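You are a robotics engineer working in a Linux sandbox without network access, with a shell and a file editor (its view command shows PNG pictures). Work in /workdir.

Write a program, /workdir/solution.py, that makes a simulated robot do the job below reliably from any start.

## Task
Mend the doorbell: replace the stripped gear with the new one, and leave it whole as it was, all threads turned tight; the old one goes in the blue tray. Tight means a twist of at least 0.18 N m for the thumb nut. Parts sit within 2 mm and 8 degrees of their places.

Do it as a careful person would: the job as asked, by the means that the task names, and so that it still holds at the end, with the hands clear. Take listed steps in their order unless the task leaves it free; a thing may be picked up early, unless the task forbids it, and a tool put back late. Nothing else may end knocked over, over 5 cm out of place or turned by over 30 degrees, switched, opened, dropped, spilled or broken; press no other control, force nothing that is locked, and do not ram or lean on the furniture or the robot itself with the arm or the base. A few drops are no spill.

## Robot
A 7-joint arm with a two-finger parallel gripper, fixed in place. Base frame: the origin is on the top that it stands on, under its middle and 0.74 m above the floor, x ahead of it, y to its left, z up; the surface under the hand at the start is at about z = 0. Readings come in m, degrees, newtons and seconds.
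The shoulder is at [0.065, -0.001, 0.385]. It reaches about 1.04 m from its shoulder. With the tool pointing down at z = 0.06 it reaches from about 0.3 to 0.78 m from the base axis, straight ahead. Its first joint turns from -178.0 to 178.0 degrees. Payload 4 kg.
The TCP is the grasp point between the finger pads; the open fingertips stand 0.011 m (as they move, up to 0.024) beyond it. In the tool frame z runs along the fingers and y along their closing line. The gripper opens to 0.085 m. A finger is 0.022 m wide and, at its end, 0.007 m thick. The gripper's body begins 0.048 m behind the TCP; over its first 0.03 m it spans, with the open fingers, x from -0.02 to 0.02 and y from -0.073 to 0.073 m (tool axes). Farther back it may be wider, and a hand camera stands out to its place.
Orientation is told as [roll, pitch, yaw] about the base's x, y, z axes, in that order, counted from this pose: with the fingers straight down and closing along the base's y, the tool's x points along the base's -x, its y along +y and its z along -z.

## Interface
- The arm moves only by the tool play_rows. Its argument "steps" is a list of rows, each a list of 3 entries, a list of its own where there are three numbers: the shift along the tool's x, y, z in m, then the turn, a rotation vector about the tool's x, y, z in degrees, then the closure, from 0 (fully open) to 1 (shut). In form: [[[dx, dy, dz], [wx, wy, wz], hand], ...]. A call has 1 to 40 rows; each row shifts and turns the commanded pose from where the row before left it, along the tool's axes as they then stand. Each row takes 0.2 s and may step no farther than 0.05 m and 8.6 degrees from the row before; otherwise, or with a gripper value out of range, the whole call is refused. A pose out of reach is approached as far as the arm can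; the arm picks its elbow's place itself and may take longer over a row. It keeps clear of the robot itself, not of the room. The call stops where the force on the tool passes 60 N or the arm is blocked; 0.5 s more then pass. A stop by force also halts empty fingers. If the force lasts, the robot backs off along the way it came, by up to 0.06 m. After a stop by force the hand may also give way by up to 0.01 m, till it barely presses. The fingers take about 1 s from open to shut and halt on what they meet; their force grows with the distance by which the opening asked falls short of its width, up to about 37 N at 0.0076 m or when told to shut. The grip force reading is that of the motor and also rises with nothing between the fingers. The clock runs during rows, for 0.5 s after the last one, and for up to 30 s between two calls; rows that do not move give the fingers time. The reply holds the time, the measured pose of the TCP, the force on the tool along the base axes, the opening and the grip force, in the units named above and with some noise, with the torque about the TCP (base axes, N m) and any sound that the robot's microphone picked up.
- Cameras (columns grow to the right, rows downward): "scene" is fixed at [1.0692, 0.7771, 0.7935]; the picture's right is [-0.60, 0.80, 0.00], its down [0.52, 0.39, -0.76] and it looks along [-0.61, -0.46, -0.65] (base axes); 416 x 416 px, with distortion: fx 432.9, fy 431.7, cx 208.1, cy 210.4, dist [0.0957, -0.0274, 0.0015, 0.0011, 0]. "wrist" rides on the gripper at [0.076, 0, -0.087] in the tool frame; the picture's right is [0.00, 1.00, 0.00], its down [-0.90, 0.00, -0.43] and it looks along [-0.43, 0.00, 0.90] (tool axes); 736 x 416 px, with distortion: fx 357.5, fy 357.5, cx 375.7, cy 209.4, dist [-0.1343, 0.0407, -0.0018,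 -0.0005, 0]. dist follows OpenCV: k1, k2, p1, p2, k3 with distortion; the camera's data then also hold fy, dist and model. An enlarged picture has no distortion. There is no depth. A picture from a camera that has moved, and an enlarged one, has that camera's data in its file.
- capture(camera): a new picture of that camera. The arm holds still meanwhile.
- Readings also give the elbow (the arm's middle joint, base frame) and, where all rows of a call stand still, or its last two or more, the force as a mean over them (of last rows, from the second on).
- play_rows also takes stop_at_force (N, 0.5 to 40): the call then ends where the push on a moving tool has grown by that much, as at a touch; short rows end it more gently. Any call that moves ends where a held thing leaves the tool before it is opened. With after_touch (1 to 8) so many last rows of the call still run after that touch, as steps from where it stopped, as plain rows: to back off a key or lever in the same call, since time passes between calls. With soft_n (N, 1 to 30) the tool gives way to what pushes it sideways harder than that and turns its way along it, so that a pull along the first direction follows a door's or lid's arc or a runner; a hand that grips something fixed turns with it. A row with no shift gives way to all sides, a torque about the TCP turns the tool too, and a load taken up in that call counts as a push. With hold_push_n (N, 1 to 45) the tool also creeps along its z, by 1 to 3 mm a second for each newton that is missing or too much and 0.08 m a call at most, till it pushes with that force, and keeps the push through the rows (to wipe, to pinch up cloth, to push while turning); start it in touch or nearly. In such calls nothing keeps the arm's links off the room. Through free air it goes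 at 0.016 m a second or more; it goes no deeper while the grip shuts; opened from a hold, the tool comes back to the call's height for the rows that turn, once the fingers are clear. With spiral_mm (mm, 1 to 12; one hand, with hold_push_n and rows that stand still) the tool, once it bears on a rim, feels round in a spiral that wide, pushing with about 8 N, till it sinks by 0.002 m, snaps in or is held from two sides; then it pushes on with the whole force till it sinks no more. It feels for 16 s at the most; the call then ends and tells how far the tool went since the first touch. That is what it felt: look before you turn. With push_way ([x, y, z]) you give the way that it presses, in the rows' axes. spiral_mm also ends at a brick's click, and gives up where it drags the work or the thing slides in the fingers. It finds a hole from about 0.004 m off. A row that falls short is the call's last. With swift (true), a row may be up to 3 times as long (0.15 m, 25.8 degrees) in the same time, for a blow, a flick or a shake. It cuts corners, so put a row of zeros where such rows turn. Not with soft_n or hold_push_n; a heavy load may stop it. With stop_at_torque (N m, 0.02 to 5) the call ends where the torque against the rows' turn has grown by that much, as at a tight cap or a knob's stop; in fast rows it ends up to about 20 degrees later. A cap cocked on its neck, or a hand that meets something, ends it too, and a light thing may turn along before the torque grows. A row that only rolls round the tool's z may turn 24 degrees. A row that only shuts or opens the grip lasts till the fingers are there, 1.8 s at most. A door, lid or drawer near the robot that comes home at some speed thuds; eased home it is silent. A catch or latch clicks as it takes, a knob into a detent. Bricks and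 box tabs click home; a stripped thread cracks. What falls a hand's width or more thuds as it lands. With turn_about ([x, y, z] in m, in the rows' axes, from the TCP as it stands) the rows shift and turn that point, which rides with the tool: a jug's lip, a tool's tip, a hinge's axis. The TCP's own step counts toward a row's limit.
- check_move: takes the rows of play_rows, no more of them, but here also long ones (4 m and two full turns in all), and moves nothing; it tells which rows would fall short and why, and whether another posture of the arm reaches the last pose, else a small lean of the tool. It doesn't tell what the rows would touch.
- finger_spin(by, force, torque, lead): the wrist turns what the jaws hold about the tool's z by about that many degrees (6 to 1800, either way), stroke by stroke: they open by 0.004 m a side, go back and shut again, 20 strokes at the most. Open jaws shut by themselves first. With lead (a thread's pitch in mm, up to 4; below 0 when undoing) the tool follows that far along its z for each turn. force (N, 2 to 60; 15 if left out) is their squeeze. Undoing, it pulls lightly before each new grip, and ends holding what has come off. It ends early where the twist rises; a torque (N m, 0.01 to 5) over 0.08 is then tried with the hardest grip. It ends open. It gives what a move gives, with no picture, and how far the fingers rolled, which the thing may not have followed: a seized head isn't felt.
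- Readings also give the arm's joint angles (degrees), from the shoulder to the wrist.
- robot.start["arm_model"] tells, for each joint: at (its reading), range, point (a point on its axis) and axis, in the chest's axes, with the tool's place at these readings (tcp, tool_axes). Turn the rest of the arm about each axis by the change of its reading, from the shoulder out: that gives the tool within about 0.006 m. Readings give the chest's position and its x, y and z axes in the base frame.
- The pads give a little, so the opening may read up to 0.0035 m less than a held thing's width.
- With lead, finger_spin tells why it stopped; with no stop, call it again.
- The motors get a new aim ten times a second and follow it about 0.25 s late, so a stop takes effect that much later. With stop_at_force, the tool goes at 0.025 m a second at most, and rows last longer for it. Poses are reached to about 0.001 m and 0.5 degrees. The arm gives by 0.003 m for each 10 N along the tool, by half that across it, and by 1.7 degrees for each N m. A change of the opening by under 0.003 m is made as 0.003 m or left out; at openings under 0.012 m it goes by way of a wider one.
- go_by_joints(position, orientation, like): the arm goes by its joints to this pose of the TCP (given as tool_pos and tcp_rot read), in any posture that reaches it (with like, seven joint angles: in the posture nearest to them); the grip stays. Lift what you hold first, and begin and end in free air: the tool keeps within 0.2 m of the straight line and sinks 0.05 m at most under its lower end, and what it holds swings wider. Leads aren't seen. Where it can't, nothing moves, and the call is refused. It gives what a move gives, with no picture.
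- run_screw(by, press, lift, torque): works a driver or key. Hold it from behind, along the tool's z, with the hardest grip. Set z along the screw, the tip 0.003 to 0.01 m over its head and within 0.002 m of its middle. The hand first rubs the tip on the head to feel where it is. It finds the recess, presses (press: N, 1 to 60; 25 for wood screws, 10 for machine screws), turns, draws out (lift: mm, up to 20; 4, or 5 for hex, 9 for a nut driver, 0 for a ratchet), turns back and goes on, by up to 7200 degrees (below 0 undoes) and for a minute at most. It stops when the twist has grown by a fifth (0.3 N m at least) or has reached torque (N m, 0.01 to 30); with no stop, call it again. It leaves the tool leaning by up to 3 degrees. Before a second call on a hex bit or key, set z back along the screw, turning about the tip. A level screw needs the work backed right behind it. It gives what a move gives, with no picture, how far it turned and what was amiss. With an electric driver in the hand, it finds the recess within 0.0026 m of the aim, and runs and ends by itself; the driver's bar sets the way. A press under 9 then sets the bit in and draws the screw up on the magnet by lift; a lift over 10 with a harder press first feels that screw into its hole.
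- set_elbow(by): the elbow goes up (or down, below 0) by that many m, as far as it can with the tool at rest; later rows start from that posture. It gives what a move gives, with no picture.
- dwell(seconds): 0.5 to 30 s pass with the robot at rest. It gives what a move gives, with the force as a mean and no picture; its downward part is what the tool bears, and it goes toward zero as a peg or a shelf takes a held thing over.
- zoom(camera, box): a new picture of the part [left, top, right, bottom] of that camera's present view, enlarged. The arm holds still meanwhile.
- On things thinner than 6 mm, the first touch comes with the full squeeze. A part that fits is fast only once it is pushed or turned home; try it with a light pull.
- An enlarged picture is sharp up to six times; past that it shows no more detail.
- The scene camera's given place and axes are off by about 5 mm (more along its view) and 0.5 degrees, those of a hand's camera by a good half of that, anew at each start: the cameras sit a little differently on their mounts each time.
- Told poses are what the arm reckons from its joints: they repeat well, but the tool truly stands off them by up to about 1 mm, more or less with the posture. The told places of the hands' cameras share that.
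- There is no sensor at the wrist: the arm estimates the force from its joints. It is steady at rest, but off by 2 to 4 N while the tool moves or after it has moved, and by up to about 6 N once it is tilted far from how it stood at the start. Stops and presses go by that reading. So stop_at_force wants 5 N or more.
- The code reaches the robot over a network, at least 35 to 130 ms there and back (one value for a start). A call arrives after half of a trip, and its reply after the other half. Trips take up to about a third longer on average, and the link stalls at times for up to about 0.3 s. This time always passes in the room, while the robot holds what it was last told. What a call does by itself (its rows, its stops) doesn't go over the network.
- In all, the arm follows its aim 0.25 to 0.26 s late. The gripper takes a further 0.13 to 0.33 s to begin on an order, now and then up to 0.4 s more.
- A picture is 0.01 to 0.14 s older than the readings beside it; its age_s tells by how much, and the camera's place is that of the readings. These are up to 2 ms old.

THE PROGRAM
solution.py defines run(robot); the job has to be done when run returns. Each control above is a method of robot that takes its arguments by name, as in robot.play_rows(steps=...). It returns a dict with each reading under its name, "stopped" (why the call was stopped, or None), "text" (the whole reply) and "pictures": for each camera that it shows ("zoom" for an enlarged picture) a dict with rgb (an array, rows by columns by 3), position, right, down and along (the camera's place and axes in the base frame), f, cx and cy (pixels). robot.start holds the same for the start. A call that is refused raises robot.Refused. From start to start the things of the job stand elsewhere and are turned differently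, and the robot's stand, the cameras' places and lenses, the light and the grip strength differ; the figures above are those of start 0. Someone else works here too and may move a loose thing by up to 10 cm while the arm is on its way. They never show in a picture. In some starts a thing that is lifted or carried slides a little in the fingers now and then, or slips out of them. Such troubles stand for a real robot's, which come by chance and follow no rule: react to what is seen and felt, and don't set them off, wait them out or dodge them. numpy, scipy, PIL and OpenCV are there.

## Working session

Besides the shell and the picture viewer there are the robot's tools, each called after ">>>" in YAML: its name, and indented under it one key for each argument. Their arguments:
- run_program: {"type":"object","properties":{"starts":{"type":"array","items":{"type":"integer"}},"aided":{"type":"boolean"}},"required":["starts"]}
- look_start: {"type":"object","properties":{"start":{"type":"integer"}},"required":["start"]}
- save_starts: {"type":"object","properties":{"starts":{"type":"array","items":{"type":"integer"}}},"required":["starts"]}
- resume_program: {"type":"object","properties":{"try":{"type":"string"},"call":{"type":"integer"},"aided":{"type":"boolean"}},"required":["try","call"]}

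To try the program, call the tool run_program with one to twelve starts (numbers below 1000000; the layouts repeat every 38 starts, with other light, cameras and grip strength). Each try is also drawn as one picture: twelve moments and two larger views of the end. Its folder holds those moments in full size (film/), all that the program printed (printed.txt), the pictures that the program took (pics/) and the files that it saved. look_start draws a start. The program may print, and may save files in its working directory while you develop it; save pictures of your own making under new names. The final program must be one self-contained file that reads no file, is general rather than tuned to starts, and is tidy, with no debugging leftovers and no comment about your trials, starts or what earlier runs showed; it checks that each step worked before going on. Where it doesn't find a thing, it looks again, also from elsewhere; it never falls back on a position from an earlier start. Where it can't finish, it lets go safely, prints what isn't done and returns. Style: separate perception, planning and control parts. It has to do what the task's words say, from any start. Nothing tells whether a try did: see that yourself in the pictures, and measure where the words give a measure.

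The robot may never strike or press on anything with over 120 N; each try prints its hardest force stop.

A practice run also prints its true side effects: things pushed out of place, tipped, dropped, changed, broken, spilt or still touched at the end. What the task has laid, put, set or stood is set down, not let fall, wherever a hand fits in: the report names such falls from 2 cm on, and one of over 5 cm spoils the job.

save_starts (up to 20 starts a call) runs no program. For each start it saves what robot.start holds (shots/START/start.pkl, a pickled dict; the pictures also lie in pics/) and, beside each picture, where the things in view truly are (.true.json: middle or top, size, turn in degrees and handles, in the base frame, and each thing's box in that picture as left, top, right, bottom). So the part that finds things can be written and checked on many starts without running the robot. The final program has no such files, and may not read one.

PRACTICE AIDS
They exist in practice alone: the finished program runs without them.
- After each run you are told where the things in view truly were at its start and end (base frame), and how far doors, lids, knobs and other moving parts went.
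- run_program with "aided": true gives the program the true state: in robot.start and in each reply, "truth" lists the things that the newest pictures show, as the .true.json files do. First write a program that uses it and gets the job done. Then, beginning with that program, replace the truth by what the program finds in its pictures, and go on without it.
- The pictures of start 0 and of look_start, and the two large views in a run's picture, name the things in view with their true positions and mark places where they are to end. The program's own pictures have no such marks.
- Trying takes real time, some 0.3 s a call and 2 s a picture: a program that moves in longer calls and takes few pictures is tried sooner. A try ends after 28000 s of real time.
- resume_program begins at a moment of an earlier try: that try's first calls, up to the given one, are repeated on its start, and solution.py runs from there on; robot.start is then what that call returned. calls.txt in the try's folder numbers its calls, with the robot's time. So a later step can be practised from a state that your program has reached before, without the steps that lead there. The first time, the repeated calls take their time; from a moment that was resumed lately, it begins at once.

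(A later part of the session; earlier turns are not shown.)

```bash
cd /workdir && ls && ls dev dev/src && wc -l dev/src/* && free -m && nproc && ls runs | tail -30
```

```text
dev
pics
runs
shots
solution.py
start0
dev:
a.png
b.png
build.sh
core_test.py
e1.py
ed.py
errs.py
ld.py
lib.py
m0.png
m1.png
m2.png
m3.png
mont.py
montage.py
pk.py
shim.py
src
src_v1
stress.py
t_cal.py
t_col.py
t_dims.py
t_fit.py
t_loc.py
t_over.py
t_plan.py
t_prof.py
t_rect.py
t_scene.py
t_survey.py
t_tmp.py
tl.sh
x.sh
x1.py
x2.py
x3.py

dev/src:
00_head.py
10_things.py
20_perception.py
30_planning.py
40_control.py
50_job.py
   65 dev/src/00_head.py
  255 dev/src/10_things.py
  389 dev/src/20_perception.py
  332 dev/src/30_planning.py
  157 dev/src/40_control.py
  467 dev/src/50_job.py
 1665 total
               total        used        free      shared  buff/cache   available
Mem:            3984         364        3323          13         527        3620
Swap:              0           0           0
2
020_start0
021_start0
022_start10
022_start11
022_start12
022_start14
022_start16
022_start17
022_start18
022_start19
022_start21
022_start22
022_start23
022_start9
023_start18
023_start4
024_start18
024_start4
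025_start21
025_start22
025_start25
025_start26
025_start28
025_start29
025_start30
025_start32
025_start34
025_start35
025_start36
025_start37
```

```bash
cd /workdir && cat dev/src/00_head.py dev/src/10_things.py
```

```text
"""Mend the doorbell: take it apart, swap the stripped gear for the new one, and put it together.

The file has five parts: what is known of the things, perception, planning, control, and the job.
Lengths are in metres and angles in degrees, in the base frame unless said otherwise.
"""
import contextlib
import copy
import functools
import itertools
import math
from dataclasses import dataclass, replace

import cv2
import numpy as np
from scipy.optimize import least_squares
from scipy.spatial.transform import Rotation

UP = np.array([0.0, 0.0, 1.0])


class Failure(Exception):
    """The job can't go on."""


class Mishap(Failure):
    """A step went wrong, but may be tried again."""


def turn(axis, degrees):
    return Rotation.from_euler(axis, degrees, degrees=True).as_matrix()


def turn_about(axis, degrees):
    return Rotation.from_rotvec(degrees * np.asarray(axis, float), degrees=True).as_matrix()


def unit(vectors):
    return np.asarray(vectors) / np.linalg.norm(vectors, axis=-1, keepdims=True)


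def between(a, b):
    """The angle between two unit vectors."""
    return math.degrees(math.acos(max(-1.0, min(1.0, float(a @ b)))))


def wrap(angle, period=360.0):
    return (angle + period / 2) % period - period / 2


def heading(degrees):
    return np.array([math.cos(math.radians(degrees)), math.sin(math.radians(degrees))])


def bearing(vector):
    return math.degrees(math.atan2(vector[1], vector[0]))


def at(place, z):
    return np.array([place[0], place[1], z], float)


def apart(a, b):
    return math.hypot(a[0] - b[0], a[1] - b[1])


# ---------------------------------------------------------------------------------------------
# What is known of the things. A thing's origin is the middle of its foot.
# ---------------------------------------------------------------------------------------------

@dataclass(frozen=True, eq=False)
class Pose:
    p: np.ndarray
    R: np.ndarray

    @staticmethod
    def flat(place, z, yaw=0.0):
        return Pose(at(place, z), turn("z", yaw))

    @property
    def yaw(self):
        return bearing(self.R[:, 0])

    @property
    def lean(self):
        """The angle between z and the upward vertical."""
        return between(self.R[:, 2], UP)

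    def __matmul__(self, other):
        return Pose(self.p + self.R @ other.p, self.R @ other.R)

    def inverse(self):
        return Pose(-self.R.T @ self.p, self.R.T)

    def shifted(self, shift):
        return Pose(self.p + shift, self.R)

    def lifted_to(self, z):
        return Pose(at(self.p, z), self.R)

    def place(self, points):
        return self.p + points @ self.R.T


@dataclass(frozen=True)
class Solid:
    """A convex body: a profile of (radius, z) swept round a rectangle with these half sides."""
    profile: tuple
    half: tuple = (0, 0)
    centre: tuple = (0, 0)

    def sides(self):
        """Each stretch of the profile: its two ends and its outward normal."""
        ends = np.array(self.profile)
        for a, b in zip(ends, ends[1:]):
            yield a, b, unit([b[1] - a[1], a[0] - b[0]])

    def distance(self, points):
        off = np.abs(points[..., :2] - self.centre) - self.half
        radius = np.linalg.norm(np.maximum(off, 0), axis=-1) + np.minimum(off.max(-1), 0)
        z = points[..., 2]
        aside = np.max([(radius - a[0]) * n[0] + (z - a[1]) * n[1] for a, _, n in self.sides()], 0)
        beyond = np.maximum(self.profile[0][1] - z, z - self.profile[-1][1])
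        inside = np.minimum(np.maximum(aside, beyond), 0)
        return np.hypot(np.maximum(aside, 0), np.maximum(beyond, 0)) + inside

    def hull(self):
        ways = np.array([heading(angle) for angle in range(5, 360, 10)])
        return np.array([at(self.centre + np.sign(way) * self.half + radius * way, z)
                         for radius, z in self.profile for way in ways])


def disc(radius, low, high, x=0.0):
    return Solid(((radius, low), (radius, high)), centre=(x, 0))


def block(length, width, low, high, x=0.0, y=0.0):
    return Solid(((0, low), (0, high)), (length / 2, width / 2), (x, y))


def chain(corners, z, step=0.001):
    """Points along a closed line of edges, each with the edge's way."""
    corners = np.asarray(corners, float)
    rows = []
    for a, b in zip(corners, np.roll(corners, -1, 0)):
        count = max(1, round(np.linalg.norm(b - a) / step))
        rows += [(*(a + (b - a) * (i + 0.5) / count), z, *unit(b - a), 0) for i in range(count)]
    return np.array(rows)


def polygon(radius, sides, z, step=0.001, x=0.0):
    return chain([radius * heading(360 * i / sides) + (x, 0) for i in range(sides)], z, step)


def ring(radius, z, sides=48, x=0.0):
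    return polygon(radius / math.cos(math.pi / sides), sides, z, 1.0, x)


def rectangle(length, width, z, step=0.001):
    return chain(np.array([(1, 1), (-1, 1), (-1, -1), (1, -1)]) * (length / 2, width / 2), z, step)


def square(side, z, step=0.001):
    return rectangle(side, side, z, step)


def teeth(count, tip, z):
    flank = [(tip - 0.0047, 0.0015), (tip - 0.0023, 0.00135), (tip, 0.00035)]
    tooth = [(x, -y) for x, y in flank] + flank[::-1]
    return chain([turn("z", 360 * i / count)[:2, :2] @ corner
                  for i in range(count) for corner in tooth], z, 0.003)


class Shape:
    """A body made of solids, with its sharp edges and the round solids that show a contour."""

    def __init__(self, solids, edges=(), rounded=()):
        self.solids = (*solids, *rounded)
        self.edges = np.vstack([np.empty((0, 6)), *edges])
        self.bands = np.array([(*(a + (b - a) * t), *normal) for solid in rounded
                               for a, b, normal in solid.sides()
                               for t in np.arange(0.0005, math.dist(a, b), 0.001) / math.dist(a, b)])
        self.hull = np.vstack([solid.hull() for solid in self.solids])
        self.middle = (self.hull.min(0) + self.hull.max(0)) / 2
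        self.radius = np.linalg.norm(self.hull - self.middle, axis=1).max()
        self._outlines = {}

    @property
    def lever(self):
        """How far most edges lie from the axis."""
        return np.sort(np.hypot(*self.edges[:, :2].T))[3 * len(self.edges) // 4]

    def distance(self, points):
        return np.min([solid.distance(points) for solid in self.solids], axis=0)

    def contour(self, eye):
        """The points at which the line of sight grazes the round solids, with the contour's way."""
        radius, z, out, up = self.bands.reshape(-1, 4).T
        cos = (out * radius + up * (z - eye[2])) / (out * max(math.hypot(*eye[:2]), 1e-6))
        rows = []
        for side in (1, -1):
            angle = math.atan2(eye[1], eye[0]) + side * np.arccos(np.clip(cos, -1, 1))
            x, y = np.cos(angle), np.sin(angle)
            points = np.stack([radius * x, radius * y, z], -1)
            ways = np.cross(np.stack([out * x, out * y, up], -1), unit(eye - points))
            rows.append(np.hstack([points, ways])[np.abs(cos) < 1])
        return np.vstack(rows)

    def outline(self, eye):
        """The points and ways of the edges that are seen from a place in the body's own frame."""
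        key = tuple(np.rint(eye / 0.015))
        if key not in self._outlines:
            eye = 0.015 * np.array(key)
            rows = np.vstack([self.edges, self.contour(eye)])
            depths = 0.001 * 1.6 ** np.arange(1, 9)[:, None, None]
            rays = rows[:, :3] + depths * unit(eye - rows[:, :3])
            self._outlines[key] = rows[self.distance(rays).min(0) > -0.0002]
        return self._outlines[key]


@dataclass(frozen=True)
class Band:
    """Where the fingers can take a part, closing across its axis."""
    z: float            # over the part's foot
    depth: float        # the fingertips reach this far past it
    width: float
    grips: tuple        # turns from the part's x to the tool's x


@dataclass(frozen=True, eq=False)
class Part:
    name: str
    shape: Shape
    colour: str
    symmetry: float     # the shape repeats after this turn
    bands: tuple        # it is put on the bell by the first; the others serve to shift it
    seat_z: float       # of its foot, in the whole bell
    clear_z: float      # of its foot, just free of what it is put on

    @property
    def height(self):
        return 2 * self.shape.middle[2]

    @property
    def radius(self):
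        return np.hypot(*self.shape.hull[:, :2].T).max()

    def middle(self, pose):
        return pose.place(self.shape.middle)

    def lowest(self, pose):
        return pose.place(self.shape.hull)[:, 2].min()


NUT_SHAPE = Shape(
    [],
    [polygon(0.013, 12, 0.014), polygon(0.013, 12, 0.004), ring(0.008, 0, 32), ring(0.004, 0, 16)],
    [disc(0.008, 0, 0.004), disc(0.0125, 0.004, 0.014),
     Solid(((0.0088, 0.014), (0.0088, 0.017), (0.008, 0.0195), (0.0055, 0.023), (0.002, 0.0249)))])
GONG_SHAPE = Shape(
    [],
    [ring(0.012, 0.046), ring(0.013, 0.045), ring(0.013, 0.036), ring(0.0032, 0.046, 16),
     ring(0.0525, 0, 72)],
    [Solid(((0.013, 0.036), (0.013, 0.045), (0.012, 0.046))),
     Solid(((0.0525, 0), (0.052, 0.008), (0.0485, 0.017), (0.042, 0.025), (0.03, 0.032),
            (0.013, 0.036)))])
STRIKER_SHAPE = Shape(
    [block(0.0276, 0.0276, 0.0012, 0.0088), block(0.0766, 0.014, 0, 0.0025),
     *(disc(0.0079, 0.0025, 0.007, x) for x in (-0.0337, 0.0337)), disc(0.001, 0, 0.01)],
    [square(0.0276, 0.0091), square(0.0276, 0.0007), square(0.021, 0.01), square(0.021, 0),
     square(0.0182, 0.0088), square(0.0182, 0.0012),
     *(ring(r, z, sides, x) for x in (-0.0337, 0.0337) for r, z, sides in
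       ((0.003, 0.0089, 16), (0.0079, 0.0067, 32))),
     [row for row in rectangle(0.0766, 0.014, 0.0005, 0.0015) if abs(row[0]) > 0.015]])
PINION_SHAPE = Shape(
    [disc(0.0115, 0, 0.0095), block(0.018, 0.018, 0.013, 0.022), block(0.016, 0.016, 0.022, 0.023),
     disc(0.0135, 0.004, 0.005)],
    [ring(0.0169, 0.0126, 72), ring(0.0169, 0.0094, 72), ring(0.0073, 0.023), ring(0.0073, 0),
     square(0.018, 0.022), square(0.016, 0.023), square(0.018, 0.0128), teeth(12, 0.0135, 0)],
    [disc(0.0169, 0.0094, 0.0126)])
GEAR_SHAPE = Shape(
    [disc(0.018, 0.001, 0.007), disc(0.013, 0, 0.008)],
    [teeth(16, 0.018, z) for z in (0, 0.008)] + [square(0.0096, z, 0.0008) for z in (0, 0.008)]
    + [square(0.0074, z, 0.0008) for z in (0.001, 0.007)])

ANY_WAY = tuple(range(0, 360, 15))
TOOTH_GAPS = tuple(11.25 * i for i in range(1, 32, 2))
BY_FLATS = tuple(grip for grip in TOOTH_GAPS if abs(wrap(grip, 90)) < 12)   # of a gear's hole
NUT = Part("thumb nut", NUT_SHAPE, "steel", 30,
           (Band(0.009, 0.0057, 0.025, ANY_WAY[1::2]),), 0.082, 0.0915)
GONG = Part("gong", GONG_SHAPE, "brass", 0, (Band(0.042, 0.0043, 0.026, ANY_WAY),), 0.036, 0.0915)
STRIKER = Part("striker", STRIKER_SHAPE, "red", 180,
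               (Band(0.006, 0.0035, 0.028, (0, 180)),), 0.040, 0.0915)
PINION = Part("pinion", PINION_SHAPE, "steel", 90,
              (Band(0.0185, 0.0035, 0.018, ANY_WAY[::6]), Band(0.0112, 0.005, 0.034, ANY_WAY)),
              0.027, 0.0915)
NEW_GEAR = Part("new gear", GEAR_SHAPE, "brass", 90,
                (Band(0.0045, 0.0035, 0.0355, BY_FLATS), Band(0.0045, 0.0035, 0.0355, TOOTH_GAPS)),
                0.027, 0.037)
OLD_GEAR = replace(NEW_GEAR, name="stripped gear", colour="brown")

BOARD_TOP, PLATE_TOP, POST_TOP = 0.019, 0.024, 0.092
BASE = Shape(
    [block(0.168, 0.136, 0, BOARD_TOP), block(0.222, 0.022, 0, 0.006), disc(0.059, 0, PLATE_TOP)],
    [rectangle(0.168, 0.136, BOARD_TOP, 0.003)])
POST = Shape([disc(0.007, 0, 0.072), disc(0.003, 0, POST_TOP)])
SPINDLE = Shape([block(0.007, 0.007, 0, 0.036)])
GEAR_DISTANCE = 0.029           # from the post to the spindle
PITCH = 0.001                   # of the nut's thread
THREAD_TURN = 6 * 360 + 9       # from tight to free

TRAY_SIZE = (0.14, 0.10)
TRAY_FLOOR, TRAY_RIM = 0.004, 0.025
TRAY = Shape([block(*TRAY_SIZE, 0, TRAY_FLOOR),
              *(block(0.008, TRAY_SIZE[1], 0, TRAY_RIM, x=x) for x in (-0.067, 0.067)),
              *(block(TRAY_SIZE[0], 0.008, 0, TRAY_RIM, y=y) for y in (-0.047, 0.047))])

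SHEET_WIDTH, SHEET_HEIGHT = 0.42, 0.265     # the leaflet, which leans back on a stand
SHEET_LEAN, SHEET_DEPTH = 0.134, 0.195
```

```bash
cd /workdir && cat dev/src/20_perception.py
```

```text
# ---------------------------------------------------------------------------------------------
# Perception
# ---------------------------------------------------------------------------------------------

CELL = 0.003        # of a map of the table
SURE = 0.075        # the least score at which a fitted outline is taken for the part
SURE_OF_STRAY = 0.1     # and where it may lie in any way


def sample(image, pixels):
    pixels = pixels.astype(np.float32)
    return cv2.remap(image, pixels[..., 0], pixels[..., 1], cv2.INTER_LINEAR)


class View:
    """A picture with its camera; mount corrects the camera's place, along its own axes."""

    def __init__(self, picture, mount=(0, 0, 0), opening=None):
        self.rgb = np.asarray(picture["rgb"])
        self.axes = np.array([picture["right"], picture["down"], picture["along"]], float)
        self.origin = np.array(picture["position"], float) + np.array(mount) @ self.axes
        self.focal = np.array([picture["f"], picture.get("fy", picture["f"])], float)
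        self.middle = np.array([picture["cx"], picture["cy"]], float)
        self.dist = picture.get("dist")
        self.opening = opening      # of the fingers, where they are in the picture
        self._edges = {}

    def slopes(self, points):
        local = (np.asarray(points) - self.origin) @ self.axes.T
        depth = np.maximum(local[..., 2], 1e-3)
        return local[..., 0] / depth, local[..., 1] / depth

    def project(self, points):
        x, y = self.slopes(points)
        if self.dist is not None:
            k1, k2, p1, p2, k3 = self.dist
            r2 = np.minimum(x * x + y * y, 2.5)
            gain = 1 + r2 * (k1 + r2 * (k2 + r2 * k3))
            x, y = (x * gain + 2 * p1 * x * y + p2 * (r2 + 2 * x * x),
                    y * gain + p1 * (r2 + 2 * y * y) + 2 * p2 * x * y)
        return np.stack([x, y], -1) * self.focal + self.middle

    def shows(self, points):
        """Which points lie in the picture and clear of the fingers."""
        size = np.array(self.rgb.shape[1::-1])
        shown = (np.abs(self.project(points) - size / 2) < size / 2 - 2).all(-1)
        if self.opening is not None:
            x, y = self.slopes(points)
            shown &= (y < 0.04) | (np.abs(x) < 4 * (self.opening - 0.02))
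        return shown

    def hues(self):
        """Warmth, yellow against purple, and brightness, each as a log ratio."""
        smooth = cv2.GaussianBlur(self.rgb.astype(np.float32), (0, 0), 1.0)
        red, green, blue = cv2.split(np.log(smooth + 4))
        return np.dstack([red - blue, green - (red + blue) / 2, (red + green + blue) / 3])

    def edges(self, blur):
        """The strength of edges, times the cosine and sine of twice their normal's angle."""
        blur = round(1.25 ** round(math.log(max(blur, 1), 1.25)), 1)
        if blur not in self._edges:
            image = cv2.GaussianBlur(np.log(self.rgb.astype(np.float32) + 25), (0, 0), blur)
            gx = cv2.Sobel(image, cv2.CV_32F, 1, 0) * (blur / 8)
            gy = cv2.Sobel(image, cv2.CV_32F, 0, 1) * (blur / 8)
            xx, yy, xy = (gx * gx).sum(2), (gy * gy).sum(2), (gx * gy).sum(2)
            field = np.dstack([xx - yy, 2 * xy]) / ((xx + yy + 1e-4) ** 0.75)[..., None]
            self._edges[blur] = field - cv2.GaussianBlur(field, (0, 0), 4 * blur)
        return self._edges[blur]

    def support(self, shape, places, R, step):
        """How well the picture bears out the shape, turned by R, with its middle at each place."""
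        middle = places.mean(0)
        rows = shape.outline((self.origin - middle) @ R + shape.middle)
        rows = rows[::max(1, round(len(rows) * step / 0.2))]
        points = middle + (rows[:, :3] - shape.middle) @ R.T
        pixels, onward = self.project([points, points + 1e-4 * rows[:, 3:] @ R.T])
        angle = 2 * np.arctan2(onward[:, 0] - pixels[:, 0], pixels[:, 1] - onward[:, 1])
        depths = (places - self.origin) @ self.axes[2]
        centres = self.project(places)
        layout = np.vstack([(pixels - self.project(middle)).ravel(), np.tile(np.eye(2), len(rows))])
        spots = np.float32(np.c_[depths.mean() / depths, centres]) @ np.float32(layout)
        blur = 0.6 * max(step, 0.00025) * self.focal[0] / depths.mean()
        field = cv2.remap(self.edges(blur), spots.reshape(len(places), -1, 2), None, cv2.INTER_LINEAR)
        normals = np.float32(np.c_[np.cos(angle), np.sin(angle)])
        return field.reshape(len(places), -1) @ normals.ravel() / len(rows)


def steps(span, step):
    count = math.ceil(span / step - 1e-6)
    return np.arange(-count, count + 1) * step


def lattice(middle, step, shift, upward=UP, rise=0.0):
    """Places round middle: a step apart to the side, and a step times upward apart in height."""
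    sideways = np.stack(np.meshgrid(steps(shift, step), steps(shift, step), [0]), -1)
    heights = steps(rise / upward[2], step)[:, None] * upward
    return middle + (sideways.reshape(-1, 1, 3) + heights).reshape(-1, 3)


@dataclass(frozen=True)
class Matcher:
    """Lays a shape on the edges of some views. Its poses are those of the shape's middle.

    The shape is free to shift sideways, and may be free to rise along a way, to spin about its
    own z, and to tilt about hinges, which are ways in the base frame.
    """
    views: list
    shape: Shape
    upward: np.ndarray
    rises: bool
    spins: bool
    hinges: tuple

    def angle(self, step):
        """The turn that moves the shape's edges by about a step."""
        return math.degrees(step / self.shape.lever)

    def scan(self, places, turns, step, each=1):
        """Scores with their poses, best first, with so many for each of the turns."""
        found = []
        for R in turns:
            scores = np.mean([view.support(self.shape, places, R, step) for view in self.views], 0)
            found += [(float(scores[i]), Pose(places[i], R)) for i in np.argsort(-scores)[:each]]
        return ranked(found)

    def distinct(self, found, step, most):
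        poses = []
        for _, pose in found:
            if not any(np.linalg.norm(pose.p - other.p) < 2.5 * step
                       and np.abs(pose.R - other.R).max() * self.shape.lever < 2.5 * step
                       for other in poses):
                poses.append(pose)
            if len(poses) == most:
                break
        return poses

    def climb(self, pose, step):
        """Moves a pose uphill by a few steps; gives its new score and the new pose."""
        def look(pose, axis, angles):
            rise = 2 * step * self.upward[2] * self.rises
            turns = [turn_about(axis, angle) @ pose.R for angle in angles]
            return self.scan(lattice(pose.p, step, 2 * step, self.upward, rise), turns, step)[0]

        angles = steps(2, 1) * self.angle(step)
        for _ in range(2 if self.hinges else 1):
            for hinge in self.hinges:
                _, pose = look(pose, hinge, angles)
            score, pose = look(pose, pose.R[:, 2], angles if self.spins else [0])
        return score, pose

    def aligned(self, pose, step):
        """The matcher with each camera shifted a little, so that all views agree on the pose."""
        places = lattice(pose.p, step, 0.003)
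        views = [copy.copy(view) for view in self.views]
        for view in views:
            best = places[view.support(self.shape, places, pose.R, step).argmax()]
            view.origin = view.origin + pose.p - best
        return replace(self, views=views)

    def foot(self, pose):
        return Pose(pose.place(-self.shape.middle), pose.R)


def ranked(found):
    return sorted(found, key=lambda entry: -entry[0])


def best(fits):
    return max(fits, key=lambda entry: entry[1])


def fit(view, shape, guess, shift, spin=0.0, rise=0.0, tilt=0.0, hinges=()):
    """The pose near guess at which the shape lies best on the picture's edges, and its score.

    It may lie off by shift to the side, by rise in height, by spin about its own z, and by tilt
    about each of the hinges.
    """
    middle = guess.place(shape.middle)
    ray = middle - view.origin
    matcher = Matcher([view], shape, 4 * ray / ray[2], rise > 0, spin > 0, tuple(hinges))
    step = min(0.0015, max(0.0007, shift / 16))
    turns = [guess.R @ turn("z", angle) for angle in steps(spin, matcher.angle(step))]
    for hinge in hinges:
        turns = [turn_about(hinge, angle) @ R
                 for angle in steps(tilt, 2 * matcher.angle(step)) for R in turns]
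    found = matcher.scan(lattice(middle, step, shift, matcher.upward, rise), turns, step, 8)
    for most in (9, 3, 1, 1):
        poses = matcher.distinct(found, step, most)
        step /= 2
        found = ranked(matcher.climb(pose, step) for pose in poses)
    score, pose = found[0]
    return matcher.foot(pose), score


def attitudes(part, angle):
    """Turns that cover, so far apart, the ways in which a part may lie; a list for each lean."""
    leans = np.linspace(0, 180, 2 * round(90 / angle) + 1)
    rolls = {STRIKER: np.arange(0, 180, angle), PINION: (0, 22.5, 45, 67.5)}.get(part, (0,))
    if part.shape is GEAR_SHAPE:
        leans, rolls = leans[leans < 91], (0, 7.5, 15)
    if part is STRIKER:
        leans = leans[np.abs(leans - 90) > 45]
    return [[turn_about(at(heading(way), 0), lean) @ turn("z", roll) for roll in rolls
             for way in np.linspace(0, 360, max(1, round(360 * heading(lean)[1] / angle)), False)]
            for lean in leans]


def locate(views, part, middle):
    """The pose and score of a part that lies in any way with its middle near a point."""
    step, angle = (0.002, 10) if part.radius > 0.03 else (0.0015, 15)
    matcher = Matcher(views, part.shape, 1.5 * UP, True, part.symmetry > 0, tuple(np.eye(3)[:2]))
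    places = lattice(middle, step, 6 * step, matcher.upward, 6 * step)
    seeds = [seed for turns in attitudes(part, angle)
             for seed in matcher.distinct(matcher.scan(places, turns, step, 4), step, 3)]
    seeds = matcher.distinct(ranked(matcher.climb(seed, step / 2) for seed in seeds), step, 10)

    def polish(pose):
        for fine in (0.0008, 0.0005, 0.0003, 0.0002):
            score, pose = matcher.aligned(pose, fine).climb(pose, fine)
        return score, pose

    score, pose = ranked(map(polish, seeds))[0]
    if part.shape is GEAR_SHAPE:    # it is the same on both faces; its hole tells its turn
        R = pose.R if pose.lean < 90 else pose.R @ turn("x", 180)
        score, pose = ranked(polish(Pose(pose.p, R @ turn("z", 22.5 * i))) for i in range(4))[0]
    return matcher.foot(pose), score


def base_yaw(views, place):
    """How the bell's board is turned, from views of all of it."""
    matcher = Matcher(views, BASE, UP, False, True, ())
    turns = [turn("z", yaw) for yaw in range(0, 180, 2)]
    _, pose = matcher.scan(lattice(at(place, BASE.middle[2]), 0.002, 0.004), turns, 0.002)[0]
    return matcher.climb(pose, 0.001)[1].yaw


def solve_mount(views, poses, z):
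    """From one thing at height z seen from all sides: its place, the mount's error, the misfit."""
    def misfit(x):
        return np.ravel([pose.p + x[2:] @ view.axes - at(x, z) for view, pose in zip(views, poses)])

    solution = least_squares(misfit, np.r_[poses[0].p[:2], 0, 0, 0])
    return solution.x[:2], solution.x[2:], float(np.abs(solution.fun).max())


def share(mask, inner, outer):
    """For each cell of a map, the mean of mask over the ring between these radii around it."""
    count = int(outer / CELL)
    distance = np.hypot(*np.mgrid[-count:count + 1, -count:count + 1]) * CELL
    kernel = ((distance >= inner) & (distance <= outer)).astype(np.float32)
    return cv2.filter2D(mask.astype(np.float32), -1, kernel / kernel.sum(),
                        borderType=cv2.BORDER_CONSTANT)


class Grid:
    """The cells of a square map."""

    def __init__(self, centre, half):
        self.line = steps(half, CELL)
        self.centre = np.array(centre[:2], float)
        self.xy = np.stack(np.meshgrid(self.line, self.line), -1) + self.centre

    def plane(self, z):
        return np.dstack([self.xy, np.full(self.xy.shape[:2], z)])

    def distance(self, place):
        return np.linalg.norm(self.xy - place[:2], axis=-1)

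    def read(self, values, points):
        index = np.rint((points[..., :2] - self.xy[0, 0]) / CELL).astype(int)
        index = np.clip(index, 0, len(self.line) - 1)
        return values[index[..., 1], index[..., 0]]

    def peaks(self, score, least, spacing, most=3):
        score, found = score.copy(), []
        while len(found) < most and score.max() > least:
            found.append(self.xy[np.unravel_index(score.argmax(), score.shape)])
            score[self.distance(found[-1]) < spacing] = -1
        return found


def spot_bell(view):
    """The likely places of the bell in a wide view, best first: a brass disc on brown wood."""
    grid = Grid((0, 0), 0.9)
    warm, yellow, _ = cv2.split(view.hues())
    common = np.percentile(yellow, 75)
    masks = (yellow > common + 0.08, (yellow < common - 0.04) & (warm > np.percentile(warm, 75)))
    brass, brown = (sample(mask.astype(np.float32), view.project(grid.plane(z)))
                    * view.shows(grid.plane(z)) for mask, z in zip(masks, (0.05, 0.02)))
    score = share(brass, 0, 0.05) - share(brass, 0.07, 0.11)
    score *= np.sqrt(np.maximum(share(brown, 0.06, 0.10), 0) + 0.02)
    return grid.peaks(score * (grid.distance((0, 0)) < 0.85), 0.25, 0.1)


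COLOURS = {     # by hues taken relative to those of the table
    "table": lambda warm, yellow, bright: (np.abs(warm) < 0.17) & (np.abs(yellow) < 0.04)
    & (bright > -0.8) & (bright < 0.45),
    "paper": lambda warm, yellow, bright: (warm < -0.2) & (warm > -0.6) & (yellow > -0.08)
    & (bright > -0.25),
    "steel": lambda warm, yellow, bright: (warm < -0.14) & (warm > -0.65) & (bright > -0.42),
    "brass": lambda warm, yellow, bright: yellow > 0.06,
    "brown": lambda warm, yellow, bright: (warm > 0.03) & (np.abs(yellow) < 0.06) & (bright < -0.6),
    "red": lambda warm, yellow, bright: (yellow < -0.25) & (warm > 0.2),
    "blue": lambda warm, yellow, bright: warm < -0.58,
}


def table_hues(view, bell):
    """The hues of the bare table: those of most of what lies round the bell."""
    points = np.array([[at(bell + radius * heading(angle), 0) for angle in range(0, 360, 3)]
                       for radius in (0.12, 0.14, 0.16)])
    return np.median(sample(view.hues(), view.project(points))[view.shows(points)], axis=0)


class Mosaic:
    """Views from the hand's camera, laid on a map of the table."""

    def __init__(self, views, wood, centre, half):
        self.views = views
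        self.grid = Grid(centre, half)
        self.hues = []
        for view in views:
            hues = view.hues() - wood
            table = COLOURS["table"](hues[..., 0], hues[..., 1], 0)
            if table.any():
                hues[..., 2] -= np.median(hues[..., 2][table])
            self.hues.append(hues)

    def seen(self, z=0.0):
        return np.any([view.shows(self.grid.plane(z)) for view in self.views], axis=0)

    def coloured(self, colour, z=0.0):
        """For each cell at this height, the share of its views in which it has this colour."""
        points = self.grid.plane(z)
        hits, looks = np.zeros((2, *points.shape[:2]), np.float32)
        for view, hues in zip(self.views, self.hues):
            shown = view.shows(points)
            mask = COLOURS[colour](*cv2.split(hues)).astype(np.float32)
            hits += sample(mask, view.project(points)) * shown
            looks += shown
        return hits / np.maximum(looks, 1)

    def spot(self, part, z, allowed):
        """The likely places of a part with its middle at height z, best first."""
        mask = self.coloured(part.colour, z)
        core = min(part.radius, 0.018) if part is not GONG else part.radius
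        score = share(mask, 0, core) - share(mask, part.radius + 0.008, part.radius + 0.02)
        return self.grid.peaks(score * allowed, 0.2, part.radius + 0.015)

    def best_box(self, maps, half, yaws):
        """The pose and score of the best match; maps(x, y) gives pairs of a map and its mask."""
        line = steps(half, CELL)
        cells = np.stack(np.meshgrid(line, line), -1)
        best, pose = -math.inf, None
        for yaw in yaws:
            score = sum(cv2.filter2D(values, -1, mask / mask.sum(), borderType=cv2.BORDER_CONSTANT)
                        for values, mask in maps(cells @ heading(yaw), cells @ heading(yaw + 90)))
            if score.max() > best:
                best = float(score.max())
                pose = Pose.flat(self.grid.xy.reshape(-1, 2)[score.argmax()], 0, yaw)
        return pose, best

    def tray(self):
        """The tray's likeliest pose, and a score that is 1 where all of it is seen."""
        z = 0.8 * TRAY_RIM
        blue = (2 * self.coloured("blue", z) - 1) * self.seen(z)

        def maps(x, y):
            beyond = np.maximum(np.abs(x) - TRAY_SIZE[0] / 2, np.abs(y) - TRAY_SIZE[1] / 2)
            return (blue, beyond < 0), (-np.maximum(blue, 0), (beyond > 0) & (beyond < 0.015))

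        return self.best_box(maps, 0.11, range(0, 180, 3))

    def leaflet(self):
        """The middle of the leaflet's front edge, with y pointing back; None where there's none."""
        table = self.coloured("table")
        sheet = cv2.morphologyEx(self.coloured("paper"), cv2.MORPH_CLOSE, np.ones((15, 15))) - table
        half = SHEET_WIDTH / 2

        def maps(x, y):
            behind = (np.abs(x) < half) & (y > 0) & (y < 0.05)
            before = (np.abs(x) < half) & (y > -0.03) & (y < 0)
            ends = (np.abs(np.abs(x) - half) < 0.03) & (y > 0.002) & (y < 0.014)
            return (sheet, behind), (table, before), (table, ends & ~behind), (-table, ends & behind)

        pose, score = self.best_box(maps, half + 0.05, range(0, 360, 2))
        return pose if score > 1.5 else None
```

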